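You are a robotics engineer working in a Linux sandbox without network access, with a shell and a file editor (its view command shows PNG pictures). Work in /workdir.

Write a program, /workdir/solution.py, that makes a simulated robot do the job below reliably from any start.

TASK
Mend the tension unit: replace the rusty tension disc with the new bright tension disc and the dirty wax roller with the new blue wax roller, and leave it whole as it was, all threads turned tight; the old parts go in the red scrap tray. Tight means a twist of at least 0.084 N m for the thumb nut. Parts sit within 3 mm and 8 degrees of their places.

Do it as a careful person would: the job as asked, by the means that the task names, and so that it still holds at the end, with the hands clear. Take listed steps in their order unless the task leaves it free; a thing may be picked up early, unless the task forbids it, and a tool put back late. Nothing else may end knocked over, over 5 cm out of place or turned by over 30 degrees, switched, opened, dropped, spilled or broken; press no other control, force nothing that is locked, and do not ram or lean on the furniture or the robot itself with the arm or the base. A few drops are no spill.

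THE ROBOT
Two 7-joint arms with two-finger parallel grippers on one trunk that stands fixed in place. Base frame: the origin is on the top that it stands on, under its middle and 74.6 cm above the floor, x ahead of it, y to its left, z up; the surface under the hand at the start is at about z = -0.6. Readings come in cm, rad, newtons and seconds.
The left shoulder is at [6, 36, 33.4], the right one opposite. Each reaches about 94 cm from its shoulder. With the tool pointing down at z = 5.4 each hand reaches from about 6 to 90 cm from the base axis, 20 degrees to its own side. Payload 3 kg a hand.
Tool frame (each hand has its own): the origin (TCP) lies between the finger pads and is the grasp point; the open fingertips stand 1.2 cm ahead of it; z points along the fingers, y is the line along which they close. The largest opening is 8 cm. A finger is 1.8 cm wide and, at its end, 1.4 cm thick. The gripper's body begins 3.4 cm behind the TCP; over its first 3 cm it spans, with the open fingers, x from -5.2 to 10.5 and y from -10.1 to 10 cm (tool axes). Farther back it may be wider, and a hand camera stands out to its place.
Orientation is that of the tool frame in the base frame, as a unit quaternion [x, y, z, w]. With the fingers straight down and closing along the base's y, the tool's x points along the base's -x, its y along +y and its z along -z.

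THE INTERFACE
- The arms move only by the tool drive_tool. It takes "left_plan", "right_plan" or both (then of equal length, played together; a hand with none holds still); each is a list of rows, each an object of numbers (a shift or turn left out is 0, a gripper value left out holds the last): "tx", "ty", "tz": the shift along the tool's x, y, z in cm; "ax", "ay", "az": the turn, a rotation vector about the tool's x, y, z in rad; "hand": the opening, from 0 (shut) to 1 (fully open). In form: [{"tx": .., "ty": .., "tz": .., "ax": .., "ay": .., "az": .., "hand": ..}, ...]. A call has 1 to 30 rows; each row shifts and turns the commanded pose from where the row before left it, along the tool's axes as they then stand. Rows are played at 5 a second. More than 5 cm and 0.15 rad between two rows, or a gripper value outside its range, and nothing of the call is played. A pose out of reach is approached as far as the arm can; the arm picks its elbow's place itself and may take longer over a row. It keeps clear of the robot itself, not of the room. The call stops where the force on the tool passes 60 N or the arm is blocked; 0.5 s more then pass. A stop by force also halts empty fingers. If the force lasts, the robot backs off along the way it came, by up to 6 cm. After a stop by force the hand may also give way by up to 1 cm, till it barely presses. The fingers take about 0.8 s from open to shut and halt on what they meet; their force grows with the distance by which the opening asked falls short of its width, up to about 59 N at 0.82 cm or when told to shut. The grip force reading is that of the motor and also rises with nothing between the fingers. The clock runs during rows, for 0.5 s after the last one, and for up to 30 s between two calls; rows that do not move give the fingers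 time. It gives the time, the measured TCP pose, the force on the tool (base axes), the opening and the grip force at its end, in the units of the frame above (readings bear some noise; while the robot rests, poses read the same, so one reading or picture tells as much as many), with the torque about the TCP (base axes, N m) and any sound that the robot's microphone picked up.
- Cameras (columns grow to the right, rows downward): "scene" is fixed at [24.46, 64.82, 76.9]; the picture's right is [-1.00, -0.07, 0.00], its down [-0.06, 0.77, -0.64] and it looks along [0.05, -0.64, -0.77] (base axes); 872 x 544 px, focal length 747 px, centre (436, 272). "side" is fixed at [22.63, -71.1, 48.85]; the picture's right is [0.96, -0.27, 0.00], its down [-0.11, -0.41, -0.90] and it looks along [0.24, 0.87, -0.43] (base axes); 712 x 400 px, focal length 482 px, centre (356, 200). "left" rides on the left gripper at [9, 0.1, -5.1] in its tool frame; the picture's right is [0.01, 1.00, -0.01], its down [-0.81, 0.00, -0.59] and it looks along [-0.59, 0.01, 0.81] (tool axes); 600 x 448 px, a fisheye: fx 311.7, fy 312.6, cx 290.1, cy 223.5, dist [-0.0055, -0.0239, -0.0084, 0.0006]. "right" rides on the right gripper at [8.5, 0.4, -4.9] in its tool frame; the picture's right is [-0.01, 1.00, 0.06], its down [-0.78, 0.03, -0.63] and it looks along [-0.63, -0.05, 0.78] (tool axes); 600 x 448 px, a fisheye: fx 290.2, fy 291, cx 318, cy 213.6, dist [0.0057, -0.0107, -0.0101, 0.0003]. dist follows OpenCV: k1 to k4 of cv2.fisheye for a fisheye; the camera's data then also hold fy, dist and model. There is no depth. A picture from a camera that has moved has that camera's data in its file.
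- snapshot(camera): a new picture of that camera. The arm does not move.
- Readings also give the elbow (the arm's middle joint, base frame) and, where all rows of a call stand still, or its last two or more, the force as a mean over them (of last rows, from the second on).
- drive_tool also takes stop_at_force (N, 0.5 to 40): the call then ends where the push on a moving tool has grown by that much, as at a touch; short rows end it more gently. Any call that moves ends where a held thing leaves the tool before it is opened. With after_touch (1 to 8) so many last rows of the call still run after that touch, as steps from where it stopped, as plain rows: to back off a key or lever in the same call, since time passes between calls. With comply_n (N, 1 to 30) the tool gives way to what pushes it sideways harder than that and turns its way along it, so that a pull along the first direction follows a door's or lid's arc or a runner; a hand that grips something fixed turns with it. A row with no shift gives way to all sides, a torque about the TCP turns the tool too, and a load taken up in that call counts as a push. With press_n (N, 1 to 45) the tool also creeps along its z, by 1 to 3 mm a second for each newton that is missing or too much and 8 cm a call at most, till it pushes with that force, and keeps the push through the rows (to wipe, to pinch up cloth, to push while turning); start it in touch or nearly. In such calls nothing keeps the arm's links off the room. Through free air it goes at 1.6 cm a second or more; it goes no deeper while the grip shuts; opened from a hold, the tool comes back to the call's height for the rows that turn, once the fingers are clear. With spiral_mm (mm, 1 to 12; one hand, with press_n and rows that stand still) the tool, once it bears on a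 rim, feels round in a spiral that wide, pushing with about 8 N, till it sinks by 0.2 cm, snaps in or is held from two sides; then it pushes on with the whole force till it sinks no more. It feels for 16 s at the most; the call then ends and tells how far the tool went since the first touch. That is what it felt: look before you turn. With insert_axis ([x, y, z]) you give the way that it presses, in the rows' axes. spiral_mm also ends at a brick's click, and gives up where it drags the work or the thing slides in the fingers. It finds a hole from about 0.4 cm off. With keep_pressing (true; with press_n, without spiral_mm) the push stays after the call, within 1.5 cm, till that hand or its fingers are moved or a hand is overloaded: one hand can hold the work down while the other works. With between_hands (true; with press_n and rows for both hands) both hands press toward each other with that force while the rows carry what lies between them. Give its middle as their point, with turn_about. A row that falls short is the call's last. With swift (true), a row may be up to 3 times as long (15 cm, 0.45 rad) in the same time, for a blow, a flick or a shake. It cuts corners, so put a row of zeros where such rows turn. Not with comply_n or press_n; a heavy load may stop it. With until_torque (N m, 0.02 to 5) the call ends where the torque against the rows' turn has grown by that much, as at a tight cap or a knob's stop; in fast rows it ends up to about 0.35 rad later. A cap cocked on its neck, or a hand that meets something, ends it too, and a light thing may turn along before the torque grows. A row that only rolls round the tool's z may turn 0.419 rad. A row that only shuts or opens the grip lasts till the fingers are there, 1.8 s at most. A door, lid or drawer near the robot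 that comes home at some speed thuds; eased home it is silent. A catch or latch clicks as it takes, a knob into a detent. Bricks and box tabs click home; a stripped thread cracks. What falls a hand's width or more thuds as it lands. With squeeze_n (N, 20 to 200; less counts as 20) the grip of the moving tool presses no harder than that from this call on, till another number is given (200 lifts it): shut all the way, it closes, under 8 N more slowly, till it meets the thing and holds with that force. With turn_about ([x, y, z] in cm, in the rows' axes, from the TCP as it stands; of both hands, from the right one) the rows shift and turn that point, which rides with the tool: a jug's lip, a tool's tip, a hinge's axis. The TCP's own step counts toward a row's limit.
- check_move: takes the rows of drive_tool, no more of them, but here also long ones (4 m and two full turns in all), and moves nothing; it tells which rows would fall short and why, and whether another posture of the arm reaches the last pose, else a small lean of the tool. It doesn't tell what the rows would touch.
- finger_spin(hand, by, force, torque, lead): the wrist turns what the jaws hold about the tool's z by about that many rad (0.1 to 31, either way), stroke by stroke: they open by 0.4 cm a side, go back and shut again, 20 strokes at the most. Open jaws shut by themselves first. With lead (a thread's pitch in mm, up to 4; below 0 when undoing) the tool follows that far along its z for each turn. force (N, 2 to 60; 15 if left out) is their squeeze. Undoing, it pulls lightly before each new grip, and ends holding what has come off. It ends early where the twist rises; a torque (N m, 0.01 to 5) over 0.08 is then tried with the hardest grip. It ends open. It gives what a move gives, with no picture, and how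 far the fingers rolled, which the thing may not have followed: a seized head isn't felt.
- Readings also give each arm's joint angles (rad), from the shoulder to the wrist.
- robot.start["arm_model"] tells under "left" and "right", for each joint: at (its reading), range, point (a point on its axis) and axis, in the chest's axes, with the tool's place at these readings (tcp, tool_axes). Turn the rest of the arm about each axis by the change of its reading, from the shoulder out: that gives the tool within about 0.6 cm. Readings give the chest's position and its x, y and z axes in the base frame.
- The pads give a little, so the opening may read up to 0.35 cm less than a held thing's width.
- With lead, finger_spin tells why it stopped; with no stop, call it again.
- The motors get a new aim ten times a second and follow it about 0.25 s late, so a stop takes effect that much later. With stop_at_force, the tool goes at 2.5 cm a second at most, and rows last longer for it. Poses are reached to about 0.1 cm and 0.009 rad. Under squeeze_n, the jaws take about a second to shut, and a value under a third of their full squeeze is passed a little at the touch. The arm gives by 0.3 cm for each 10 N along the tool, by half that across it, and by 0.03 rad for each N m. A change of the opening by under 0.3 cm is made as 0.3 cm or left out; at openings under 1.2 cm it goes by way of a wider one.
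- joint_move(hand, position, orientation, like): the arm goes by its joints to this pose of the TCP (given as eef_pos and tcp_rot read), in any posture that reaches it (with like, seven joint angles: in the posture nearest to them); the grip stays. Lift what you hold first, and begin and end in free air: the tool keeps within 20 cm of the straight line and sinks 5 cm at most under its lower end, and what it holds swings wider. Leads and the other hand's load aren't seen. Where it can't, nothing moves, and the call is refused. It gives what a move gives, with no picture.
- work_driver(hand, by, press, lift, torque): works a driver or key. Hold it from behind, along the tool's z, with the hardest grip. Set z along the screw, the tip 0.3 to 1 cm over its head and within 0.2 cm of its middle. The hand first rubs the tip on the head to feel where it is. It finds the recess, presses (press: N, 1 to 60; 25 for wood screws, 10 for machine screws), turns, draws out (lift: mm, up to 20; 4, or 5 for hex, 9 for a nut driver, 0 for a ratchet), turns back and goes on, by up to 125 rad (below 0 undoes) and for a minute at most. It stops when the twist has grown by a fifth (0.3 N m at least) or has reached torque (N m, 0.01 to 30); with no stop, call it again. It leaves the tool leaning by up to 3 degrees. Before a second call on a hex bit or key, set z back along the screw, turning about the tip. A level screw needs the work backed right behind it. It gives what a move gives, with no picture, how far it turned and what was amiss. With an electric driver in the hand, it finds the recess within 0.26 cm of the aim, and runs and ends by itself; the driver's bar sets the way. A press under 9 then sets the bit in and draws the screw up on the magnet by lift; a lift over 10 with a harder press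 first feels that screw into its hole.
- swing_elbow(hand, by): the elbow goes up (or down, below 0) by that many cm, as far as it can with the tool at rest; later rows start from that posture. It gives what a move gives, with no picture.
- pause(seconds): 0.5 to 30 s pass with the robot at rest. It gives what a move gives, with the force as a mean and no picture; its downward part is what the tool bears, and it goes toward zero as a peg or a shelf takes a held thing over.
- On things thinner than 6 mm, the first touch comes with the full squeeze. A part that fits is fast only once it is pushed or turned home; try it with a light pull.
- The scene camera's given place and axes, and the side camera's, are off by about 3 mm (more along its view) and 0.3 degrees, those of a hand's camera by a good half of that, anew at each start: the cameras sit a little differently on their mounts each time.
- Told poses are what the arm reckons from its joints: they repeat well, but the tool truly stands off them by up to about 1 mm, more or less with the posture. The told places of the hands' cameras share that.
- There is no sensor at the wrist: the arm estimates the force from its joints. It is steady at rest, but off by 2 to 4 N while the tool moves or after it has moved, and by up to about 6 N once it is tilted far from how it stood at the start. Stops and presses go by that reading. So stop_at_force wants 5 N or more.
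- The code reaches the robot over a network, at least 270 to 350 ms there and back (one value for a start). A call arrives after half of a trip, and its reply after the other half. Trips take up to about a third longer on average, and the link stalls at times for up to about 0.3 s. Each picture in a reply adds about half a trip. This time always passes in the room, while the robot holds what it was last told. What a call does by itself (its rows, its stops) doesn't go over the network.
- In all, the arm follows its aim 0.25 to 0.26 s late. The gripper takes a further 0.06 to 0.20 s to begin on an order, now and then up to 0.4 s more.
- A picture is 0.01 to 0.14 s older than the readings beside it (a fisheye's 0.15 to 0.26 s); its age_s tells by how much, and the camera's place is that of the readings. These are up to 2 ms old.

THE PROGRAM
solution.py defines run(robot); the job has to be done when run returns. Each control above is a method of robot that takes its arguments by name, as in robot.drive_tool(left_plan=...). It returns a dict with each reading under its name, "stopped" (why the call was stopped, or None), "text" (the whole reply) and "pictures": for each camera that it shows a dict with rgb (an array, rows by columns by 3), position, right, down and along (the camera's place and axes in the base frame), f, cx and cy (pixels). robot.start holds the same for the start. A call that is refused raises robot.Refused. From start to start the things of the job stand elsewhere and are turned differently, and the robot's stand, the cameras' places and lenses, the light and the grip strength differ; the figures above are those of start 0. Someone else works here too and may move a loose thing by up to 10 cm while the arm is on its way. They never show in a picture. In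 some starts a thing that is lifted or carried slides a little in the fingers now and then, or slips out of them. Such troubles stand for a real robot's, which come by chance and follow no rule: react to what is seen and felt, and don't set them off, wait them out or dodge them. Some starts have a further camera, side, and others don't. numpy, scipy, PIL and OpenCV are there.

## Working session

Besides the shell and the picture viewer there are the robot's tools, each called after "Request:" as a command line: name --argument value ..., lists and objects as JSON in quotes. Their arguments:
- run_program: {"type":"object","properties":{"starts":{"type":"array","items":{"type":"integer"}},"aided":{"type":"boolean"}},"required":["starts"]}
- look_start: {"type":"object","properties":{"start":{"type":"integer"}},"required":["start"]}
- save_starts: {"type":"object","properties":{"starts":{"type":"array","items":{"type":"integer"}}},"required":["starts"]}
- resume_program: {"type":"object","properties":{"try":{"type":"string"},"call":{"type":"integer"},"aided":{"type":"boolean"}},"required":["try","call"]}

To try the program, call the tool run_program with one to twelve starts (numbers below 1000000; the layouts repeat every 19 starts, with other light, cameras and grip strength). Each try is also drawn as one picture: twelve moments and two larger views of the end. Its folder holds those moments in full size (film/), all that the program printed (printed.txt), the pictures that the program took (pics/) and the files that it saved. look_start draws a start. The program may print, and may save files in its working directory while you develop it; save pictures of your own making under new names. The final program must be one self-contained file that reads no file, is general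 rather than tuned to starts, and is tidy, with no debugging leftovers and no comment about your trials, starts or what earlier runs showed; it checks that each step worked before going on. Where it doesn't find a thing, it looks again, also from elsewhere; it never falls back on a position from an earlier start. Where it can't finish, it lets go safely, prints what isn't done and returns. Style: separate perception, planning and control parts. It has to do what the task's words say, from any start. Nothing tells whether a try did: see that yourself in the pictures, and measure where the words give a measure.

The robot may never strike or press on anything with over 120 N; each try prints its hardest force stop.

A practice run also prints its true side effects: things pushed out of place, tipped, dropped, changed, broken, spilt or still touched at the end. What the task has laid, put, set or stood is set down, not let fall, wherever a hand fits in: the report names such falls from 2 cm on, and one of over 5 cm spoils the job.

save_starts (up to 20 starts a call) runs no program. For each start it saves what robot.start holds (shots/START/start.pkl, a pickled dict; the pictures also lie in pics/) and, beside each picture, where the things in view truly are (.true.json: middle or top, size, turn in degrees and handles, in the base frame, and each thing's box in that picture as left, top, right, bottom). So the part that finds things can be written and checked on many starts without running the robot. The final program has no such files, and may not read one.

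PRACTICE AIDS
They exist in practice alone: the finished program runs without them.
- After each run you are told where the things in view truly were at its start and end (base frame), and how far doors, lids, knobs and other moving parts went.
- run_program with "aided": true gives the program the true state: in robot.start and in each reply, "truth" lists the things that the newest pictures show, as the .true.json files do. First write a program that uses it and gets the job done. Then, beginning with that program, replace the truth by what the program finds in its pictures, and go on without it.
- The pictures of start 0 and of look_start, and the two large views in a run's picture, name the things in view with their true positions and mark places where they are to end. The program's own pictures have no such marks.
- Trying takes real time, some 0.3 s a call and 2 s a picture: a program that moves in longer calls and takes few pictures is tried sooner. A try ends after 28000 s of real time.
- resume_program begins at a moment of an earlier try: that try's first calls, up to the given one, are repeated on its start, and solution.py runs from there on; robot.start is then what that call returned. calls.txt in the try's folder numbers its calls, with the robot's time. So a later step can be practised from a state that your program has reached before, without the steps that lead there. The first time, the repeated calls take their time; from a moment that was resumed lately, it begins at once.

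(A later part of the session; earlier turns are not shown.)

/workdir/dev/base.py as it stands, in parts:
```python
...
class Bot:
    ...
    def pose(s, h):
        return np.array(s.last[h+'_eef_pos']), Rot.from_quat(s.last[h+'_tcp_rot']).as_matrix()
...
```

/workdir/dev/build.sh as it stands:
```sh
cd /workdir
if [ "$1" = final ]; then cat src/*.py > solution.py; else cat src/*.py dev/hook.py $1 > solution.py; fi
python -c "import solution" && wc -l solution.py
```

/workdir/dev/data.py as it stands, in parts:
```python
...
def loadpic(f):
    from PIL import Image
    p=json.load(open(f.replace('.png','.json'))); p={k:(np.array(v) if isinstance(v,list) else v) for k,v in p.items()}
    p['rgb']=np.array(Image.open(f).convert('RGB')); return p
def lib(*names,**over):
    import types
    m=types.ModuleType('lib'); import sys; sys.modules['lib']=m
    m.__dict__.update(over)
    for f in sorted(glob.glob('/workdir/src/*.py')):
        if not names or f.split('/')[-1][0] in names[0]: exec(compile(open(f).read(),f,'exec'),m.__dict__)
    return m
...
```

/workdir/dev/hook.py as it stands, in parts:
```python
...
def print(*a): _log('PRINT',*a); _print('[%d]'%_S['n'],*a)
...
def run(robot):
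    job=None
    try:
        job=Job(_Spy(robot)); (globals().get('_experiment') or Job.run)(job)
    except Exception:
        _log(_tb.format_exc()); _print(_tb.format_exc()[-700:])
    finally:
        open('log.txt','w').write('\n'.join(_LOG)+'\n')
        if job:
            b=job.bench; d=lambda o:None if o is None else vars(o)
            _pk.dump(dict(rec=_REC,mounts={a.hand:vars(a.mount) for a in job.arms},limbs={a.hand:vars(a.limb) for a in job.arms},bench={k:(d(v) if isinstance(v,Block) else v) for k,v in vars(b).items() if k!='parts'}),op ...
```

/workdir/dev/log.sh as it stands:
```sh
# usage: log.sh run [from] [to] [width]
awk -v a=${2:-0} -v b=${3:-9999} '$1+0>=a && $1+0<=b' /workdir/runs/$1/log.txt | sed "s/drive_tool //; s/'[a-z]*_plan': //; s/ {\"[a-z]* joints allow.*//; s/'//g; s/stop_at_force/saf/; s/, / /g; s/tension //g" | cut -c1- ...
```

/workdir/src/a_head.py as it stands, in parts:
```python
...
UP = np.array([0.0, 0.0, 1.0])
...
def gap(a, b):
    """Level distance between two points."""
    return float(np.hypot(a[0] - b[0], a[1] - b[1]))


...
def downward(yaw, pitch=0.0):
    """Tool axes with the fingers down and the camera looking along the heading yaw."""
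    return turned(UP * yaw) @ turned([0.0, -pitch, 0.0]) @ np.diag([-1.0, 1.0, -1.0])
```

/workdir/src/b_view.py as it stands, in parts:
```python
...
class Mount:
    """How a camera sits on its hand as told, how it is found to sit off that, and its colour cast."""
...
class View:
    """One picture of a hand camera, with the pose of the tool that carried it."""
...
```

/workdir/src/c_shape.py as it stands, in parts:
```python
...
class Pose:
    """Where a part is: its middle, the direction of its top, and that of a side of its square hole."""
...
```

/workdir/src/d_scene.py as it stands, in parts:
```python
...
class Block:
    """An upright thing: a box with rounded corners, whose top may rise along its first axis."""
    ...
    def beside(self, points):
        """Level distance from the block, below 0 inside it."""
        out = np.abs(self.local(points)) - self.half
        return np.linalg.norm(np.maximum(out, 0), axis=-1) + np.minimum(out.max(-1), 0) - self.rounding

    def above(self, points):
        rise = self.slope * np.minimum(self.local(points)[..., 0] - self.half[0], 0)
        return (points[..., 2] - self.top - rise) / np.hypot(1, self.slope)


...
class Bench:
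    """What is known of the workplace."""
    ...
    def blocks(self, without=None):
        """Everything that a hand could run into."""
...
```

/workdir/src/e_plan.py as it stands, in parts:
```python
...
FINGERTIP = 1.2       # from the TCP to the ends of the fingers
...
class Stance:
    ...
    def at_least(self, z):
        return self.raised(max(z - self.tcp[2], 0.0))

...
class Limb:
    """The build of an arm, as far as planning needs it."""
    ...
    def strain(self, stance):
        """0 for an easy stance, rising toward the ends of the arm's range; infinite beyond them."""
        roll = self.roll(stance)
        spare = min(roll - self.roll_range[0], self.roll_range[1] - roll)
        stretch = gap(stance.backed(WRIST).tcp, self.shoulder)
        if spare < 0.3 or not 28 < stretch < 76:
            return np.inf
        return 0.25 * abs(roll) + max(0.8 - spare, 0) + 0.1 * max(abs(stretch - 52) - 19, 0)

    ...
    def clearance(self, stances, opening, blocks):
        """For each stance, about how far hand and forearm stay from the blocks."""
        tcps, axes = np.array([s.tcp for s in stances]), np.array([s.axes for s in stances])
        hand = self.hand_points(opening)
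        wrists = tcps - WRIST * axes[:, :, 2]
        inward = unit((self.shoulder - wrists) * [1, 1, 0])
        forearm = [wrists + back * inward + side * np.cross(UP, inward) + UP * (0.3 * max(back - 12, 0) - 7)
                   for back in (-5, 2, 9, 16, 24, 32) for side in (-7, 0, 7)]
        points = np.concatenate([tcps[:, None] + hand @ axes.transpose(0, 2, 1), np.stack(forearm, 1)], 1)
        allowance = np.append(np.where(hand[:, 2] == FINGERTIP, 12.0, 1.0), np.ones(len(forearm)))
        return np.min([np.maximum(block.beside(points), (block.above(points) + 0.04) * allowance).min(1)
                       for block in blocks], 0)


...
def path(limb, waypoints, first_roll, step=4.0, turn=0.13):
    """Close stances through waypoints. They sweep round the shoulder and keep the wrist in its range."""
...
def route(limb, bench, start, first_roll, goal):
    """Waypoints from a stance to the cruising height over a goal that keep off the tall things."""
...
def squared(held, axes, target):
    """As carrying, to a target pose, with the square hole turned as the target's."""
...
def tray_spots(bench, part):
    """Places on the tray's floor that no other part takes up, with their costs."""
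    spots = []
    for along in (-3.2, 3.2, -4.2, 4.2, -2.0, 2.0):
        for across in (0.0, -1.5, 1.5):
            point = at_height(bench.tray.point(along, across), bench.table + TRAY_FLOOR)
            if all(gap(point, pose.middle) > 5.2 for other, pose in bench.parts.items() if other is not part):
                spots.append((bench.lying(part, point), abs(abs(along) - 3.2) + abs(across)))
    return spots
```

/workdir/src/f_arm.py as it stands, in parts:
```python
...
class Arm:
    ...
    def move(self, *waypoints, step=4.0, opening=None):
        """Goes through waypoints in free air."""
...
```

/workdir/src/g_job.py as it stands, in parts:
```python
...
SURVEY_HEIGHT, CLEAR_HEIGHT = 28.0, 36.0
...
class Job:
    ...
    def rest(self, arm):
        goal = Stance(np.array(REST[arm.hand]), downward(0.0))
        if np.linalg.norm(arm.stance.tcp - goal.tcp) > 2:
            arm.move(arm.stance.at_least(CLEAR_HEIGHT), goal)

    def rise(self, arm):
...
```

```bash
cd /workdir && sh dev/log.sh 013_start21 66 82 200; sh dev/log.sh 013_start26 50 61 200; sh dev/log.sh 013_start23 86 95 250;  sh dev/log.sh 013_start27 113 125 250
```

```text
 66   312     . r {2} [19.37 2.73 2.04] F [-0.6 -0.1 1.8] Tz 0.08 w 3.8 q7 0.85  
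 67   314     . r {7} [19.3 2.68 12.81] F [0.0 -0.8 0.9] Tz 0.03 w 3.8 q7 0.466  
 67   314 > scrap rusty disc
 67   314  > fetch rusty disc
 67   314   > pick rusty disc
 68   314    > grasp right rusty disc S([34.47  9.78  6.23] yaw1.05 z[0. 0.])
 68   314     > reach_for right rusty disc S([34.47  9.78  6.23] yaw1.05 z[0. 0.])
 69   317      . r {7} [34.55 9.82 12.8] F [-2.1 -0.3 1.1] Tz 0.05 w 5.9 q7 0.162  
 70   319      . r {8 saf: 10} [34.36 9.84 9.09] F [-1.4 -1.2 2.6] Tz -0.01 w 5.9 q7 0.216  
 71   322      . r {10 saf: 6.0} [34.47 9.77 6.14] F [-1.1 0.2 2.2] Tz -0.08 w 5.9 q7 0.246  
 71   322     = reach_for  P([34.47  9.78  5.35] ax[0. 0. 1.] q0.00 e0) TRUE [34.4 9.9 5.4] t0 y-92.0 @71
 72   324     . r {3 squeeze_n: 30} [34.47 9.78 6.16] F [-1.2 0.2 2.4] Tz -0.07 w 4.43 q7 0.246  
 72   324    > lift right
 73   328     . r {15} [34.46 9.8 11.68] F [-0.8 -0.5 -0.7] Tz -0.11 w 4.43 q7 0.175  
 74   330     . r {2} [34.45 9.78 12.75] F [-0.2 -0.2 -0.4] Tz -0.08 w 4.43 q7 0.159  
 74   330   = pick  right TRUE [34.4 9.8 11.9] t0 y-92.0 @74
 76   335  . r {19} [36.1 -23.77 20.77] F [-0.8 0.5 1.2] Tz 0.11 w 4.43 q7 0.024  
 77   335  > set_down right
 78   335   = in_hand rusty disc was [-0.01  0.    0.81] now P([-0.06 -0.04  0.85] ax[-0. -0. -1.] q0.57 e67) TRUE [-0.07 -0.    0.84] t25
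 78   335 PRINT Trying again: there is no room to put the rusty disc down.
 78   335 > scrap rusty disc
 78   335  > fetch rusty disc
 78   335   > pick rusty disc
 78   335   = pick  right TRUE [35.8 -23.8 20.0] t25 y-135.0 @78
 80   341  . r {3} [36.32 -23.5 20.75] F [-1.3 -0.6 0.9] Tz 0.03 w 4.43 q7 0.024  
 81   341  > set_down right
 82   341   = in_hand rusty disc was [-0.06 -0.04  0.85] now P([-0.06 -0.04  0.85] ax[-0. -0. -1.] q0.58 e69) TRUE [-0.08 -0.04  0.85] t25
 82   341 PRINT Trying again: there is no room to put the rusty disc down.
 82   341 > scrap rusty disc
 82   341  > fetch rusty disc
 82   341   > pick rusty disc
 82   341   = pick  right TRUE [36.0 -23.6 20.0] t25 y-134.0 @82
 50   296    . pause r {seconds: 0.5} [22.56 4.45 1.28] F [-0.9 -0.6 0.4] Tz -0.01 w 2.73 q7 1.03  
 50   296    > let_go right
 51   297     . r {2} [22.56 4.45 1.28] F [-0.8 -0.5 -0.1] Tz 0.0 w 3.82 q7 1.03  
 52   300     . r {8} [22.62 4.38 12.85] F [-1.2 -0.7 -1.5] Tz -0.03 w 3.82 q7 0.702  
 52   300 > remove weight
 52   300  > pick weight
 53   300   > grasp right weight S([34.38 17.36  7.31] yaw1.05 z[0. 0.])
 53   300    > reach_for right weight S([34.38 17.36  7.31] yaw1.05 z[0. 0.])
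 54   302     . r {7} [34.42 17.39 12.74] F [-1.9 -1.5 -1.0] Tz -0.02 w 4.22 q7 0.279  
 55   304     . r {6 saf: 10} [34.38 17.35 10.12] F [-0.7 -0.2 0.5] Tz -0.03 w 4.22 q7 0.302  
 56   307     . r {10 saf: 6.0} [34.3 17.35 7.36] F [0.1 -0.9 -0.1] Tz -0.06 w 4.22 q7 0.332  
 56   307    = reach_for  P([34.38 17.36  6.11] ax[0. 0. 1.] q0.00 e0) TRUE [34.4 17.4 6.1] t0 y-95.0 @56
 57   309    . r {3 squeeze_n: 30} [34.35 17.33 7.36] F [-0.8 -2.0 -1.0] Tz -0.06 w 2.73 q7 0.332  
 57   309   > lift right
 58   312    . r {12} [34.29 17.38 11.67] F [-0.6 -1.0 -1.3] Tz -0.05 w 2.73 q7 0.295  
 59   314    . r {2} [34.29 17.35 12.79] F [-1.4 -2.2 -2.3] Tz -0.08 w 2.73 q7 0.284  
 59   314  = pick  right TRUE [34.3 17.4 11.6] t0 y-95.0 @59
 59   314  > lay_aside right
 59   314   > set_down right
 60   314    = in_hand weight was [-0.05  0.    1.25] now P([-0.08  0.02  1.29] ax[ 0.03 -0.01 -1.  ] q0.61 e31) TRUE [-0.04  0.02  1.31] t0
 60   314 PRINT Trying again: there is no room to put the weight down.
 60   314 > remove weight
 60   314  > pick weight
 60   314  = pick  right TRUE [34.3 17.4 11.5] t0 y-95.0 @60
 60   314  > lay_aside right
 60   314   > set_down right
 61   314    = in_hand weight was [-0.08  0.02  1.29] now P([-0.08  0.02  1.29] ax[ 0.03 -0.   -1.  ] q0.61 e31) TRUE [-0.04  0.02  1.31] t0
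 61   314 PRINT Trying again: there is no room to put the weight down.
 61   314 > remove weight
 61   314  > pick weight
 61   314  = pick  right TRUE [34.3 17.4 11.5] t0 y-95.0 @61
 61   314  > lay_aside right
 61   314   > set_down right
 86   369    . r {2} [37.56 -10.67 1.06] F [0.5 -1.1 0.8] Tz -0.04 w 5.59 q7 0.182  
 87   371    . r {7} [37.44 -10.77 12.3] F [-0.2 -0.4 -0.8] Tz 0.09 w 5.59 q7 -0.093  
 87   371 > install bright disc
 87   371  > thread_on bright disc
 87   371   > fetch bright disc
 87   371    > pick bright disc
 87   371     > locate bright disc
 87   371      > inspect bright disc [41.61 50.41  1.09]
 88   376       . r {18} [36.15 -45.0 35.89] F [0.0 -0.3 0.1] Tz 0.05 w 5.59 q7 -0.206  
 90   378       . l {9} [44.83 50.59 12.25] F [-0.1 1.2 -0.1] Tz 0.02 w 7.99 q7 -0.093  
 91   378       = pose_at bright disc P([41.5  50.13  0.81] ax[-0.03  0.02  1.  ] q0.63 e68) TRUE [41.6 50.1 1.0] t0 y-149.0 @91
 91   378       = pose_at bright disc P([36.74 43.96  0.84] ax[ 0.93 -0.2   0.3 ] q0.31 e19) TRUE [41.6 50.1 1.0] t0 y-149.0 @91
 91   378       = pose_at bright disc P([36.34 35.36  2.  ] ax[ 0.09  0.79 -0.61] q0.45 e20) TRUE [41.6 50.1 1.0] t0 y-149.0 @91
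 93   388       . l {13} [38.59 49.41 22.38] F [0.5 0.4 -0.9] Tz -0.13 w 7.99 q7 -0.019  
 94   388       = pose_at bright disc P([41.49 50.13  0.88] ax[0.01 0.01 1.  ] q0.67 e78) TRUE [41.6 50.1 1.0] t0 y-149.0 @94
 94   388      = inspect  (P([41.49 50.13  0.88] ax[-0. -0.  1.] q0.67 e78),(V91,V94)) TRUE [41.6 50.1 1.0] t0 y-149.0 @94
 94   388     = locate  (P([41.49 50.13  0.88] ax[-0. -0.  1.] q0.67 e78),(V91,V94)) TRUE [41.6 50.1 1.0] t0 y-149.0 @94
 94   388 PRINT Stopped as no hand gets at the bright disc. Not done: fit the new disc; put the weight back; screw the thumb nut tight; take the cap off; scrap the dirty roller; fit the new roller; press the cap back on.
 95   392 . l {8} [36.04 58.02 35.95] F [0.3 1.3 0.3] Tz -0.1 w 7.99 q7 -0.426  
113   427   . pause r {seconds: 0.5} [39.83 -14.78 1.51] F [1.9 -0.4 0.3] Tz -0.13 w 4.48 q7 -1.609  
113   427   > let_go right
114   429    . r {2} [39.84 -14.79 1.51] F [1.5 0.1 0.5] Tz -0.12 w 5.58 q7 -1.609  
115   431    . r {7} [39.86 -14.67 12.8] F [3.8 1.0 -0.8] Tz -0.13 w 5.58 q7 -1.806  
115   431 > install bright disc
115   431  > thread_on bright disc
115   431   > fetch bright disc
115   431    > pick bright disc
115   431     > locate bright disc
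115   431      > inspect bright disc [23.05 29.93 -0.12]
117   437       . r {25} [26.62 30.35 12.5] F [4.4 -0.7 -1.7] Tz -0.2 w 7.97 q7 1.042  
118   437       = pose_at bright disc P([22.78 29.92  0.26] ax[ 0.02 -0.    1.  ] q0.71 e79) TRUE [22.8 29.9 0.2] t0 y-154.0 @118
118   437       = pose_at bright disc P([25.62 15.55 -0.03] ax[-0.19  0.17 -0.97] q0.44 e25) TRUE [22.8 29.9 0.2] t0 y-154.0 @118
118   437       = pose_at bright disc P([36.68 25.07  0.  ] ax[-0.41 -0.74  0.53] q0.26 e12) TRUE [22.8 29.9 0.2] t0 y-154.0 @118
118   437       = pose_at bright disc P([32.48 36.35  0.57] ax[0.86 0.   0.52] q0.07 e2) TRUE [22.8 29.9 0.2] t0 y-154.0 @118
120   450       . r {21} [23.61 27.01 22.78] F [0.1 -0.3 0.1] Tz -0.02 w 7.97 q7 -0.4  
121   450       = pose_at bright disc P([22.79 29.91  0.13] ax[-0.01  0.03  1.  ] q0.73 e88) TRUE [22.8 29.9 0.2] t0 y-154.0 @121
121   450      = inspect  (P([22.79 29.91  0.13] ax[-0. -0.  1.] q0.73 e88),(V118,V121)) TRUE [22.8 29.9 0.2] t0 y-154.0 @121
121   450     = locate  (P([22.79 29.91  0.13] ax[-0. -0.  1.] q0.73 e88),(V118,V121)) TRUE [22.8 29.9 0.2] t0 y-154.0 @121
121   450 PRINT Stopped as no hand gets at the bright disc. Not done: fit the new disc; put the weight back; screw the thumb nut tight; take the cap off; scrap the dirty roller; fit the new roller; press the cap back on.
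122   452 . r {30} [23.61 27.05 28.22] F [1.8 0.6 0.0] Tz -0.23 w 7.97 q7 -0.419  
123   454 . r {3} [26.97 24.15 28.22] F [2.3 0.3 0.1] Tz -0.04 w 7.97 q7 -0.37  
123   454 Traceback (most recent call last):
```

```bash
cd /workdir && cat >> dev/data.py <<'EOF'
def state(L,run):
    """bench, limbs and views of a logged run"""
    d=pickle.load(open('/workdir/runs/%s/state.pkl'%run,'rb'))
    b=L.Bench(d['bench']['shoulders'])
    for k,v in d['bench'].items(): setattr(b,k,L.Block(**v) if isinstance(v,dict) and 'middle' in v else v)
    names={p.name:p for p in vars(L).values() if isinstance(p,L.Part)}
    b.parts={names[k]:L.Pose(**v) for k,v in d.get('parts',{}).items()}
    limbs={h:L.Limb(**v) for h,v in d['limbs'].items()}
    mounts={}
    for h,v in d['mounts'].items():
        m=L.Mount.__new__(L.Mount); m.__dict__.update(v); mounts[h]=m
    files=sorted(f for f in glob.glob('/workdir/runs/%s/pics/*.png'%run) if not f.split('/')[-1].startswith('000'))
    class Views(dict):
        def __missing__(s,n):
            k=[r['n'] for r in d['rec']].index(n); r=d['rec'][k]
            v=L.View(loadpic(files[k]),mounts[r['hand']],r['opening'],r['loaded']); v.rec=r; v.file=files[k]; s[n]=v; return v
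    V=Views(); V.rec=d['rec']
    return b,limbs,V
EOF
ls runs/013_start26/pics | head -20; cat > dev/t1.py <<'EOF'
import sys; sys.path.insert(0,'/workdir/dev')
from data import *
np.set_printoptions(precision=2,suppress=True,linewidth=200)
L=lib()
b,limbs,V=state(L,'013_start21')
limb=limbs['right']; print(limb, b.table, b.tray)
held=L.Pose(np.array([-0.06,-0.04,0.85]),np.array([0,0,-1.0]))
spots=L.tray_spots(b,L.OLD_DISC); print(len(spots))
opts=[L.squared(held,L.downward(y),spots[0][0]) for y in L.YAWS]
print([round(limb.strain(s),2) for s in opts])
for bl in b.blocks(L.OLD_DISC): print(bl.middle,bl.top,limb.clearance(opts[:6],5.4,[bl]))
EOF
python dev/t1.py
```

```text
000_left.json
000_left.png
000_right.json
000_right.png
000_scene.json
000_scene.png
000_side.json
000_side.png
005_left.json
005_left.png
008_left.json
008_left.png
012_right.json
012_right.png
014_right.json
014_right.png
018_right.json
018_right.png
021_right.json
021_right.png
Limb(shoulder=array([  5.99, -36.01,  33.4 ]), roll_range=(-3.64774, 2.07694), camera=array([ 8.7 , -0.31, -4.91])) -0.15100404694691605 Block(middle=array([ 32.68, -24.74,   0.  ]), top=np.float64(2.748995953053084), half=(8.109176635742188, 6.5419230461120605), yaw=np.float64(1.6332151385619023), rounding=0.0, slope=0.0)
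18
[np.float64(0.57), np.float64(0.51), np.float64(0.56), np.float64(0.62), np.float64(0.69), np.float64(0.75), np.float64(0.82), np.float64(0.88), np.float64(0.95), np.float64(1.01), np.float64(1.07), np.float64(1.14), np.float64(1.2), np.float64(1.53), inf, inf, inf, inf, inf, np.float64(1.21), np.float64(0.89), np.float64(0.76), np.float64(0.7), np.float64(0.63)]
[  5.99 -36.01  33.4 ] 40.0 [-4.03 -4.02 -4.01 -4.   -4.   -4.01]
[ 5.99 35.99 33.4 ] 40.0 [50.61 50.78 50.81 50.65 51.34 52.82]
[0. 0. 0.] 40.0 [19.21 19.21 19.21 19.22 19.22 19.22]
[ 59.34 -10.16   0.  ] 30.4 [13.9  13.76 12.38 10.91  9.88  9.28]
[0. 0. 0.] -0.15100404694691605 [1.48 1.48 1.48 1.48 1.48 1.48]
[  5.99 -36.01  33.4 ] 0.3 [6.13 6.   6.6  7.91 6.39 6.13]
[ 5.99 35.99 33.4 ] 0.3 [46.21 46.7  46.29 46.45 47.49 49.27]
[34.3   4.87  7.8 ] 3.1050175383540655 [ 9.26  8.86  9.2  10.42 12.53 12.53]
[36.78 33.87  0.  ] 0.6 [42.63 42.22 42.54 43.64 44.77 44.79]
[34.47  9.78  8.8 ] 8.80305531263078 [26.98 26.51 27.01 28.43 29.13 29.15]
[34.13 -0.05  7.12] 7.124169182709963 [17.16 16.67 17.26 18.87 19.33 19.35]
[34.7  16.56  3.11] 6.1050175383540655 [33.82 33.39 33.78 35.06 35.95 35.97]
[33.9  -6.83  3.11] 6.1050175383540655 [10.43  9.99 10.49 12.22 12.57 12.59]
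[34.3   4.87  7.8 ] 0.648995953053084 [ 7.26  6.83  7.31  9.16 11.71 12.05]
[ 33.17 -32.53   2.75] 2.748995953053084 [-0.12 -0.29 -0.13  0.03  0.48  1.48]
[ 38.91 -24.35   2.75] 2.748995953053084 [3.08 2.82 2.28 1.48 0.76 0.48]
[ 32.19 -16.94   2.75] 2.748995953053084 [2.28 2.28 2.28 2.28 3.46 4.87]
[ 26.45 -25.13   2.75] 2.748995953053084 [3.4  2.28 2.08 1.42 0.63 0.48]
```

```bash
cd /workdir && python - <<'EOF'
p='src/e_plan.py'; s=open(p).read()
s=s.replace('''        forearm = [wrists + back * inward + side * np.cross(UP, inward) + UP * (0.3 * max(back - 12, 0) - 7)
                   for back in (-5, 2, 9, 16, 24, 32) for side in (-7, 0, 7)]
        points = np.concatenate([tcps[:, None] + hand @ axes.transpose(0, 2, 1), np.stack(forearm, 1)], 1)
        allowance = np.append(np.where(hand[:, 2] == FINGERTIP, 12.0, 1.0), np.ones(len(forearm)))
        return np.min([np.maximum(block.beside(points), (block.above(points) + 0.04) * allowance).min(1)
                       for block in blocks], 0)
''','''        length = np.linalg.norm((self.shoulder - wrists)[:, :2], axis=1, keepdims=True) - 22
        forearm = [wrists + np.minimum(back, length) * inward + side * np.cross(UP, inward)
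                   + UP * (0.3 * max(back - 12, 0) - 7) for back in (-5, 2, 9, 16, 24, 32) for side in (-7, 0, 7)]
        points = np.concatenate([tcps[:, None] + hand @ axes.transpose(0, 2, 1), np.stack(forearm, 1)], 1)
        tips = np.append(hand[:, 2] == FINGERTIP, np.zeros(len(forearm)))    # these may rest on things
        return np.min([np.maximum(block.beside(points), (block.above(points) + 0.25 * tips) * (1 + 6 * tips)).min(1)
                       for block in blocks], 0)
''')
s=s.replace("not 28 < stretch < 76","not 26 < stretch < 76")
s=s.replace("for along in (-3.2, 3.2, -4.2, 4.2, -2.0, 2.0):","for along in (-2.8, 2.8, -4.0, 4.0, -1.6, 1.6):").replace("abs(abs(along) - 3.2)","abs(abs(along) - 2.8)").replace("gap(point, pose.middle) > 5.2 for other","gap(point, pose.middle) > 5.0 for other")
open(p,'w').write(s)
p='src/g_job.py'; s=open(p).read()
s=s.replace('''        if np.linalg.norm(arm.stance.tcp - goal.tcp) > 2:
            arm.move(arm.stance.at_least(CLEAR_HEIGHT), goal)
''','''        if self.bench.plate is None:
            arm.move(arm.stance.at_least(CLEAR_HEIGHT), goal)
        elif np.linalg.norm(arm.stance.tcp - goal.tcp) > 2:
            arm.move(*route(arm.limb, self.bench, arm.stance, arm.roll, goal))
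''')
s=s.replace('''        if self.bench.plate is None:
            arm.move(arm.stance.at_least(CLEAR_HEIGHT), goal)
        elif np.linalg.norm(arm.stance.tcp - goal.tcp) > 2:
            arm.move(*route(arm.limb, self.bench, arm.stance, arm.roll, goal))
''','''        if np.linalg.norm(arm.stance.tcp - goal.tcp) < 2:
            return
        if self.bench.plate is None:
            arm.move(arm.stance.at_least(CLEAR_HEIGHT), goal)
        else:
            arm.move(*route(arm.limb, self.bench, arm.stance, arm.roll, goal))
''')
open(p,'w').write(s)
p='dev/hook.py'; s=open(p).read()
s=s.replace("_pk.dump(dict(rec=_REC,","_pk.dump(dict(rec=_REC,parts={k.name:vars(v) for k,v in b.parts.items()},")
open(p,'w').write(s)
p='dev/data.py'; s=open(p).read()
open(p,'w').write(s)
EOF
sh dev/build.sh; python - <<'EOF'
import pickle
d=pickle.load(open('/workdir/runs/013_start26/state.pkl','rb')); print([r['n'] for r in d['rec']][:8])
EOF
```

```text
1557 solution.py
[4, 6, 9, 11, 14, 16, 18, 20]
```

Request:
run_program --starts '[21,22,24,25,26,27]' --aided true

```text
start 21: the program ran to its end; ended at 476 s after 137 calls; force stops 0; side effects: none; picture: runs/014_start21/film.png
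truly, at the start (base frame, cm): bed disc middle [34.4, 9.9, 4.5], turned -92.0 degrees; bright tension disc middle [50.8, 34.9, 0.4], turned 107.0 degrees; tension weight middle [34.4, 9.9, 6.1], turned -92.0 degrees; blue wax roller middle [28.0, 5.6, 0.7], turned -132.0 degrees; thumb nut middle [34.4, 9.9, 8.2], turned -92.0 degrees; retaining cap middle [34.1, 0.0, 6.8], turned -92.0 degrees; rusty tension disc middle [34.4, 9.9, 5.4], turned -92.0 degrees; dirty wax roller middle [34.1, 0.0, 5.0], turned -92.0 degrees; scrap top [32.8, -24.7, 0.2], turned -86.0 degrees; leaflet middle [60.0, -8.3, 14.1], turned -84.0 degrees; red scrap tray middle [32.8, -24.7, 1.3], turned -86.0 degrees
truly, at the end (base frame, cm): bed disc middle [34.4, 9.8, 4.5], turned -92.0 degrees; bright tension disc middle [48.8, 16.8, 0.4], turned 96.0 degrees; tension weight middle [23.2, -2.3, 0.9], turned -122.0 degrees; blue wax roller middle [28.0, 5.6, 0.7], turned -132.0 degrees; thumb nut middle [23.3, 14.8, 0.5], turned 56.0 degrees; retaining cap middle [34.1, 0.0, 6.8], turned -92.0 degrees; rusty tension disc middle [32.5, -21.9, 0.7], turned -92.0 degrees; dirty wax roller middle [34.1, 0.0, 5.0], turned -92.0 degrees; scrap top [32.8, -24.7, 0.2], turned -86.0 degrees; red scrap tray middle [32.8, -24.7, 1.3], turned -86.0 degrees
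[106] Trying again: the bright tension disc slipped out of the fingers.
[127] Trying again: the bright tension disc is no longer where it was.
[136] Stopped, as no hand gets at the bright tension disc. Not done: fit the new disc; put the weight back; screw the thumb nut tight; take the cap off; scrap the dirty roller; fit the new roller; press the cap back on.

start 22: the program ran to its end; ended at 779 s after 225 calls; force stops 0; side effects: none; picture: runs/014_start22/film.png
truly, at the start (base frame, cm): bed disc middle [36.0, 13.1, 4.1], turned -91.0 degrees; bright tension disc middle [17.5, 26.6, 0.2], turned -59.0 degrees; tension weight middle [36.0, 13.1, 5.6], turned -91.0 degrees; blue wax roller middle [46.5, 8.3, 0.5], turned -151.0 degrees; thumb nut middle [36.0, 13.1, 7.6], turned -91.0 degrees; retaining cap middle [35.8, 3.9, 6.3], turned -91.0 degrees; rusty tension disc middle [36.0, 13.1, 4.9], turned -91.0 degrees; dirty wax roller middle [35.8, 3.9, 4.6], turned -91.0 degrees; scrap top [36.4, -20.0, 0.2], turned -79.0 degrees; red scrap tray middle [36.4, -20.0, 1.4], turned -79.0 degrees; leaflet middle [63.4, 1.4, 12.7], turned -92.0 degrees
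truly, at the end (base frame, cm): bed disc middle [36.0, 13.1, 4.1], turned -90.0 degrees; bright tension disc middle [17.5, 26.6, 0.2], turned -59.0 degrees; tension weight middle [24.7, 4.0, 0.7], turned -136.0 degrees; blue wax roller middle [46.5, 8.3, 0.5], turned -151.0 degrees; thumb nut middle [25.1, 13.1, 0.3], turned 59.0 degrees; retaining cap middle [35.8, 3.9, 6.3], turned -91.0 degrees; rusty tension disc middle [36.1, -17.3, 0.6], turned -77.0 degrees; dirty wax roller middle [35.8, 3.9, 4.6], turned -91.0 degrees; scrap top [36.4, -20.0, 0.2], turned -79.0 degrees; red scrap tray middle [36.4, -20.0, 1.4], turned -79.0 degrees
[91] Trying again: there is no place to look from.
[105] Trying again: there is no place to look from.
[119] Trying again: there is no place to look from.
[133] Trying again: there is no place to look from.
[147] Trying again: there is no place to look from.
[161] Trying again: there is no place to look from.
[181] Trying again: there is no place to look from.
[195] Trying again: there is no place to look from.
[209] Trying again: there is no place to look from.
[223] Trying again: there is no place to look from.
[223] Stopped, as there is no place to look from. Not done: fit the new disc; put the weight back; screw the thumb nut tight; take the cap off; scrap the dirty roller; fit the new roller; press the cap back on.

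start 24: the program ran to its end; ended at 472 s after 132 calls; force stops 0; side effects: tu disc is still touched; picture: runs/014_start24/film.png
truly, at the start (base frame, cm): bed disc middle [34.9, 16.1, 3.6], turned -89.0 degrees; bright tension disc middle [33.6, 31.0, 0.4], turned 47.0 degrees; tension weight middle [34.9, 16.1, 5.2], turned -89.0 degrees; blue wax roller middle [46.3, 40.3, -0.2], turned 166.0 degrees; thumb nut middle [34.9, 16.1, 7.3], turned -89.0 degrees; retaining cap middle [35.1, 6.5, 5.9], turned -89.0 degrees; rusty tension disc middle [34.9, 16.1, 4.5], turned -89.0 degrees; dirty wax roller middle [35.1, 6.5, 4.1], turned -89.0 degrees; scrap top [38.2, -19.3, -0.5], turned -76.0 degrees; leaflet middle [61.7, 4.8, 13.3], turned -77.0 degrees; red scrap tray middle [38.2, -19.3, 0.5], turned -76.0 degrees
truly, at the end (base frame, cm): bed disc middle [34.9, 16.1, 3.6], turned -89.0 degrees; bright tension disc middle [36.4, -45.2, 34.9], turned -69.0 degrees; tension weight middle [23.8, 1.9, 0.1], turned -104.0 degrees; blue wax roller middle [46.3, 40.3, -0.2], turned 166.0 degrees; thumb nut middle [23.8, 11.1, -0.4], turned -135.0 degrees; retaining cap middle [35.1, 6.5, 5.9], turned -89.0 degrees; rusty tension disc middle [37.6, -16.5, -0.1], turned -74.0 degrees; dirty wax roller middle [35.1, 6.5, 4.1], turned -89.0 degrees; scrap top [38.3, -19.3, -0.5], turned -76.0 degrees; red scrap tray middle [38.3, -19.3, 0.5], turned -76.0 degrees
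[103] Trying again: there is no room to put the bright tension disc down.
[106] Trying again: there is no room to put the bright tension disc down.
[109] Trying again: there is no room to put the bright tension disc down.
[112] Trying again: there is no room to put the bright tension disc down.
[115] Trying again: there is no room to put the bright tension disc down.
[118] Trying again: there is no room to put the bright tension disc down.
[121] Trying again: there is no room to put the bright tension disc down.
[124] Trying again: there is no room to put the bright tension disc down.
[127] Trying again: there is no room to put the bright tension disc down.
[130] Trying again: there is no room to put the bright tension disc down.
[130] Stopped, as there is no room to put the bright tension disc down. Not done: fit the new disc; put the weight back; screw the thumb nut tight; take the cap off; scrap the dirty roller; fit the new roller; press the cap back on.

start 25: the program ran to its end; ended at 861 s after 265 calls; force stops 0; side effects: tu wax old is still touched; picture: runs/014_start25/film.png
truly, at the start (base frame, cm): bed disc middle [40.0, 19.8, 3.6], turned -96.0 degrees; bright tension disc middle [27.7, 23.7, -0.5], turned 153.0 degrees; tension weight middle [40.0, 19.8, 5.2], turned -96.0 degrees; blue wax roller middle [47.9, 52.3, 0.9], turned -160.0 degrees; thumb nut middle [40.0, 19.8, 7.3], turned -96.0 degrees; retaining cap middle [39.0, 10.2, 5.9], turned -96.0 degrees; rusty tension disc middle [40.0, 19.8, 4.4], turned -96.0 degrees; dirty wax roller middle [39.0, 10.2, 4.1], turned -96.0 degrees; scrap top [37.3, -16.4, -0.6], turned -83.0 degrees; leaflet middle [63.3, 6.0, 12.3], turned -82.0 degrees; red scrap tray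 middle [37.3, -16.4, 0.5], turned -83.0 degrees
truly, at the end (base frame, cm): bed disc middle [40.0, 19.8, 3.6], turned -97.0 degrees; bright tension disc middle [40.0, 19.8, 4.4], turned 136.0 degrees; tension weight middle [40.0, 19.8, 5.2], turned -104.0 degrees; blue wax roller middle [47.9, 52.3, 0.9], turned -160.0 degrees; thumb nut middle [40.0, 19.8, 7.3], turned 141.0 degrees; retaining cap middle [27.9, 10.1, -0.3], turned -126.0 degrees; rusty tension disc middle [36.9, -13.9, -0.1], turned -103.0 degrees; dirty wax roller middle [36.0, -45.0, 35.3], turned -149.0 degrees; scrap top [37.3, -16.4, -0.6], turned -83.0 degrees
[201] Trying again: the spot for the dirty wax roller is taken.
[208] Trying again: the spot for the dirty wax roller is taken.
[215] Trying again: the spot for the dirty wax roller is taken.
[222] Trying again: the spot for the dirty wax roller is taken.
[229] Trying again: the spot for the dirty wax roller is taken.
[236] Trying again: the spot for the dirty wax roller is taken.
[243] Trying again: the spot for the dirty wax roller is taken.
[250] Trying again: the spot for the dirty wax roller is taken.
[257] Trying again: the spot for the dirty wax roller is taken.
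[264] Trying again: the spot for the dirty wax roller is taken.
[264] Stopped, as the spot for the dirty wax roller is taken. Not done: scrap the dirty roller; fit the new roller; press the cap back on.

start 26: the program ran to its end; ended at 941 s after 302 calls; force stops 0; side effects: none; picture: runs/014_start26/film.png
truly, at the start (base frame, cm): bed disc middle [34.4, 17.4, 4.5], turned -95.0 degrees; bright tension disc middle [24.4, 18.5, 0.3], turned 12.0 degrees; tension weight middle [34.4, 17.4, 6.1], turned -95.0 degrees; blue wax roller middle [32.2, 48.9, 1.2], turned -89.0 degrees; thumb nut middle [34.4, 17.4, 8.3], turned -95.0 degrees; retaining cap middle [33.5, 7.5, 6.8], turned -95.0 degrees; rusty tension disc middle [34.4, 17.4, 5.4], turned -95.0 degrees; dirty wax roller middle [33.5, 7.5, 5.0], turned -95.0 degrees; scrap top [33.0, -18.8, 0.2], turned -114.0 degrees; leaflet middle [58.0, 3.4, 12.7], turned -101.0 degrees; red scrap tray middle [33.0, -18.8, 1.4], turned -114.0 degrees
truly, at the end (base frame, cm): bed disc middle [34.4, 17.3, 4.5], turned -95.0 degrees; bright tension disc middle [34.3, 17.4, 5.4], turned 27.0 degrees; tension weight middle [34.4, 17.4, 6.1], turned -95.0 degrees; blue wax roller middle [33.5, 7.5, 5.0], turned 173.0 degrees; thumb nut middle [34.4, 17.4, 8.3], turned 52.0 degrees; retaining cap middle [33.5, 7.5, 6.8], turned -95.0 degrees; rusty tension disc middle [34.2, -16.2, 0.7], turned -90.0 degrees; dirty wax roller middle [31.9, -21.4, 1.0], turned -125.0 degrees; scrap top [33.0, -18.8, 0.2], turned -114.0 degrees; red scrap tray middle [33.0, -18.8, 1.4], turned -114.0 degrees
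[74] Trying again: the fingers did not close on the rusty tension disc.
[301] The tension unit is mended.

start 27: the program ran to its end; ended at 412 s after 94 calls; force stops 0; side effects: none; picture: runs/014_start27/film.png
truly, at the start (base frame, cm): bed disc middle [36.6, 15.6, 4.4], turned -88.0 degrees; bright tension disc middle [22.8, 29.9, 0.2], turned -154.0 degrees; tension weight middle [36.6, 15.6, 6.0], turned -88.0 degrees; blue wax roller middle [47.1, 41.3, 0.5], turned 92.0 degrees; thumb nut middle [36.6, 15.6, 8.1], turned -88.0 degrees; retaining cap middle [37.0, 5.7, 6.7], turned -88.0 degrees; rusty tension disc middle [36.6, 15.6, 5.2], turned -88.0 degrees; dirty wax roller middle [37.0, 5.7, 4.8], turned -88.0 degrees; scrap top [38.1, -17.7, 0.0], turned -95.0 degrees; leaflet middle [63.7, 8.6, 14.0], turned -73.0 degrees; red scrap tray middle [38.1, -17.7, 1.1], turned -95.0 degrees
truly, at the end (base frame, cm): bed disc middle [36.6, 15.6, 4.4], turned -88.0 degrees; bright tension disc middle [22.8, 29.9, 0.2], turned -154.0 degrees; tension weight middle [25.4, 6.5, 0.7], turned -104.0 degrees; blue wax roller middle [47.1, 41.3, 0.5], turned 92.0 degrees; thumb nut middle [25.7, 15.7, 0.3], turned 79.0 degrees; retaining cap middle [37.0, 5.7, 6.7], turned -88.0 degrees; rusty tension disc middle [37.7, -20.5, 0.5], turned -103.0 degrees; dirty wax roller middle [37.0, 5.7, 4.8], turned -88.0 degrees; scrap top [38.1, -17.7, 0.0], turned -95.0 degrees; red scrap tray middle [38.1, -17.7, 1.1], turned -95.0 degrees
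[93] Stopped, as no hand gets at the bright tension disc. Not done: fit the new disc; put the weight back; screw the thumb nut tight; take the cap off; scrap the dirty roller; fit the new roller; press the cap back on.
```

```bash
cd /workdir; sh dev/log.sh 014_start21 93 137 170 | grep -v "= inspect\|= locate\|> fetch\|> thread\|> pick\|> reach"; sh dev/log.sh 014_start24 90 103 170 | grep -v "= inspect\|= locate\|> fetch\|> thread\|> pick\|> reach"; sh dev/log.sh 014_start26 71 74 170
```

```text
 93   376       . l {7} [47.7 34.98 12.86] F [2.2 -0.3 0.7] Tz 0.07 w 8.0 q7 0.005  
 94   376       = pose_at bright disc P([50.72 34.88  0.36] ax[0.02 0.   1.  ] q0.64 e74) TRUE [50.8 34.9 0.4] t0 y107.0 @94
 95   376     > grasp left bright disc S([50.72 34.88  1.24] yaw-0.00 z[-0.  0.])
 96   379       . l {3} [50.75 34.93 12.75] F [0.7 0.0 0.1] Tz -0.02 w 5.9 q7 0.002  
 97   384       . l {18 saf: 10} [50.78 34.94 4.15] F [0.6 -0.7 0.5] Tz 0.03 w 5.9 q7 -0.07  
 99   388       . l {11 saf: 6.0} [50.8 34.96 1.1] F [0.1 -0.4 0.7] Tz -0.09 w 5.9 q7 -0.087 stopped in row 11 (left hand): the force on the tool changed by as much as wa
100   390       . pause r {seconds: 0.5} [35.88 -45.03 36.03] F [-0.5 0.2 0.0] Tz 0.01 w 5.54 q7 -0.517  
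100   390      = reach_for  P([50.77 34.93  0.18] ax[ 0. -0.  1.] q0.64 e75) TRUE [50.8 34.9 0.4] t0 y107.0 @100
101   392      . l {3 squeeze_n: 30} [50.82 34.96 1.12] F [0.7 -0.5 -0.1] Tz -0.02 w 4.33 q7 -0.096  
101   392     > lift left
102   394      . l {8} [50.77 34.92 12.75] F [0.6 -0.4 -1.3] Tz -0.03 w 4.33 q7 -0.007  
102   394    = pick  left TRUE [50.7 34.9 12.0] t0 y106.0 @102
102   394    > lay_aside left
102   394     > set_down left
103   394      = in_hand bright disc was [0.06 0.   0.94] now P([0.02 0.04 0.96] ax[-0.01 -0.   -1.  ] q0.59 e70) TRUE [ 0.07 -0.01  0.76] t0
105   398      . l {23} [42.71 18.2 12.77] F [1.2 0.6 -0.5] Tz -0.14 w 2.73 q7 0.26 stopped in row 9 (left hand): the held thing left the tool; the commanded pose is now 
106   399      . pause r {seconds: 0.5} [35.88 -45.03 36.03] F [-0.6 0.2 0.0] Tz 0.01 w 5.54 q7 -0.517  
106   399 PRINT Trying again: the bright disc slipped out of the fingers.
106   399 > install bright disc
106   399     > locate bright disc
106   399      > survey
107   403       . l {15} [36.13 58.02 36.12] F [0.1 -0.7 -1.1] Tz -0.15 w 0.0 q7 -0.403  
108   406       . l {7} [38.03 47.99 27.96] F [-1.4 0.4 -0.1] Tz -0.05 w 8.0 q7 -0.18  
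110   409       . l {9} [37.97 22.01 28.06] F [-0.2 -0.1 0.0] Tz -0.13 w 8.0 q7 0.253  
112   413       . l {12} [36.02 58.02 36.1] F [1.0 -0.5 -0.7] Tz 0.04 w 8.0 q7 -0.398  
113   416       . r {10} [37.94 -17.97 27.95] F [0.1 -1.5 1.7] Tz -0.15 w 8.0 q7 0.129  
115   419       . r {10} [37.97 8.03 28.01] F [-0.3 -0.7 1.6] Tz -0.12 w 8.0 q7 0.963  
116   419      = survey  (V109,V111,V114) 
116   419      = likely_places bright disc ([44.57 20.94  0.34],[34.61 10.66  3.59],[23.55 14.82  0.34]) TRUE [44.6 21.0 0.4] t0 y96.0 @116
116   419      > inspect bright disc [44.57 20.94  0.34]
118   429       . r {30} [41.26 22.5 12.81] F [-1.2 -1.2 1.5] Tz -0.04 w 8.0 q7 -0.895  
119   430       . r {1} [41.25 22.49 12.82] F [-1.3 -1.2 1.4] Tz -0.03 w 8.0 q7 -0.892  
120   430       = pose_at bright disc P([44.61 20.86  0.39] ax[-0.    0.01  1.  ] q0.73 e85) TRUE [44.6 21.0 0.4] t0 y96.0 @120
120   430       = pose_at bright disc P([35.27 10.42  5.67] ax[0.7  0.67 0.25] q0.46 e47) TRUE [44.6 21.0 0.4] t0 y96.0 @120
120   430       = pose_at bright disc P([33.28 33.47  0.21] ax[-0.63 -0.2   0.75] q0.36 e29) TRUE [44.6 21.0 0.4] t0 y96.0 @120
120   430       = pose_at bright disc P([32.81 37.18  0.76] ax[ 0.97 -0.02 -0.23] q0.39 e16) TRUE [44.6 21.0 0.4] t0 y96.0 @120
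122   440       . r {9} [46.75 18.76 12.8] F [-1.3 0.1 1.5] Tz -0.03 w 8.0 q7 -0.93  
123   440       = pose_at bright disc P([44.61 20.85  0.36] ax[ 0.01 -0.    1.  ] q0.73 e88) TRUE [44.6 21.0 0.4] t0 y96.0 @123
124   440     > grasp right bright disc S([44.61 20.85  1.24] yaw1.31 z[-0. -0.])
125   444       . r {11} [44.62 20.93 12.78] F [-1.0 -0.3 1.7] Tz -0.12 w 6.03 q7 0.101  
126   449       . r {18 saf: 10} [44.56 20.97 3.96] F [-0.2 0.2 1.7] Tz 0.0 w 6.01 q7 0.127  
127   449 PRINT Trying again: the bright disc is no longer where it was.
127   449 > install bright disc
127   449     > locate bright disc
127   449      > inspect bright disc [44.61 20.85  0.36]
129   454       . r {19} [41.29 22.44 12.8] F [-0.3 -1.2 0.8] Tz -0.02 w 8.0 q7 -0.892  
130   454       = pose_at bright disc P([35.33 10.55  5.53] ax[0.01 0.01 1.  ] q0.47 e48) TRUE [48.8 16.8 0.4] t0 y96.0 @130
130   454       = pose_at bright disc P([48.79 16.75  0.48] ax[ 0.03 -0.02  1.  ] q0.81 e104) TRUE [48.8 16.8 0.4] t0 y96.0 @130
130   454       = pose_at bright disc P([33.02 33.41  0.94] ax[-0.81  0.04  0.59] q0.62 e35) TRUE [48.8 16.8 0.4] t0 y96.0 @130
130   454       = pose_at bright disc P([32.8  36.79  0.74] ax[ 0.97 -0.11 -0.24] q0.40 e25) TRUE [48.8 16.8 0.4] t0 y96.0 @130
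132   464       . r {6} [45.95 19.14 12.71] F [-0.4 -0.1 0.4] Tz -0.14 w 8.0 q7 -0.778  
135   467       . r {9} [48.78 16.71 12.79] F [-1.3 -0.4 2.0] Tz -0.02 w 8.0 q7 -0.737  
136   467       = pose_at bright disc P([48.84 16.73  0.36] ax[0. 0. 1.] q0.69 e81) TRUE [48.8 16.8 0.4] t0 y96.0 @136
136   467 PRINT Stopped as no hand gets at the bright disc. Not done: fit the new disc; put the weight back; screw the thumb nut tight; take the cap off; scrap the dirty 
137   476 . r {30} [35.85 -44.93 35.83] F [0.2 -0.1 1.1] Tz -0.04 w 8.0 q7 0.36  
 90   347       = pose_at bright disc P([33.58 30.97  0.09] ax[-0.05 -0.52  0.85] q0.63 e77) TRUE [33.6 31.0 0.4] t30 y47.0 @90
 90   347       = pose_at bright disc P([31.36 40.19  0.83] ax[ 1.    0.02 -0.  ] q0.64 e24) TRUE [33.6 31.0 0.4] t30 y47.0 @90
 90   347       = pose_at bright disc P([47.49 20.02  0.52] ax[-0.84 -0.2  -0.5 ] q0.87 e39) TRUE [33.6 31.0 0.4] t30 y47.0 @90
 90   347       = pose_at bright disc P([46.8  44.98  0.37] ax[-0.82 -0.01 -0.57] q0.50 e25) TRUE [33.6 31.0 0.4] t30 y47.0 @90
 92   362       . r {11} [30.65 30.89 11.89] F [-0.9 -0.5 0.7] Tz 0.07 w 8.0 q7 1.29  
 93   362       = pose_at bright disc P([33.59 31.03  0.39] ax[-0.   -0.49  0.87] q0.61 e74) TRUE [33.6 31.0 0.4] t30 y47.0 @93
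 94   362     > grasp right bright disc S([33.36 31.07  1.25] yaw1.97 z[ 0.26 -0.04])
 95   374       . r {20} [32.66 31.22 11.92] F [-0.7 -2.3 1.1] Tz 0.18 w 6.41 q7 -0.375  
 96   378       . r {16 saf: 10} [32.61 31.22 3.97] F [-0.2 -1.8 2.3] Tz -0.06 w 5.71 q7 -0.319  
 98   381       . r {9 saf: 6.0} [33.31 31.06 1.34] F [0.0 -1.0 1.6] Tz 0.05 w 5.71 q7 -0.318  
 98   381      = reach_for  P([33.56 31.05  0.48] ax[-0.   -0.48  0.88] q0.63 e76) TRUE [33.6 31.0 0.4] t30 y47.0 @98
 99   383      . r {3 squeeze_n: 30} [33.33 31.1 1.37] F [-1.2 -1.5 0.7] Tz -0.02 w 4.32 q7 -0.305  
 99   383     > lift right
100   386      . r {7} [32.93 31.15 11.9] F [-0.1 -2.3 -0.3] Tz 0.11 w 4.32 q7 -0.36  
100   386    = pick  right TRUE [33.2 31.1 11.0] t30 y47.0 @100
101   386   = in_hand bright disc was [ 0.01 -0.    0.92] now P([ 0.01 -0.01  0.89] ax[ 0.57 -0.02 -0.82] q0.54 e68) TRUE [ 0.06 -0.06  0.93] t30
102   386   > lay_aside right
102   386    > set_down right
103   386     = in_hand bright disc was [ 0.01 -0.01  0.89] now P([ 0.   -0.01  0.9 ] ax[ 0.57 -0.03 -0.82] q0.54 e68) TRUE [ 0.05 -0.04  1.01] t30
103   386 PRINT Trying again: there is no room to put the bright disc down.
103   386 > install bright disc
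103   386    = pick  right TRUE [33.2 31.1 10.9] t30 y47.0 @103
 71   334      . r {8 saf: 10} [34.34 17.37 9.04] F [-0.4 -1.7 -0.9] Tz -0.01 w 5.92 q7 0.293  
 72   336      . r {10 saf: 6.0} [34.3 17.33 6.31] F [0.0 -0.8 0.3] Tz -0.03 w 5.92 q7 0.319  
 72   336     = reach_for  P([34.39 17.36  5.38] ax[0. 0. 1.] q0.00 e0) TRUE [33.8 11.9 3.7] t0 y-75.0 @72
 73   340     . r {3 squeeze_n: 30} [34.38 17.27 6.32] F [0.1 -4.3 1.4] Tz -0.01 w 0.99 q7 0.318  
 74   341     . r {2} [34.35 17.36 6.33] F [-1.7 -1.2 0.7] Tz -0.09 w 5.88 q7 0.318  
 74   341 PRINT Trying again: the fingers did not close on the rusty disc.
 74   341 > scrap rusty disc
 74   341  > fetch rusty disc
 74   341   > pick rusty disc
 74   341    > locate rusty disc
 74   341     > inspect rusty disc [34.39 17.36  5.38]
```

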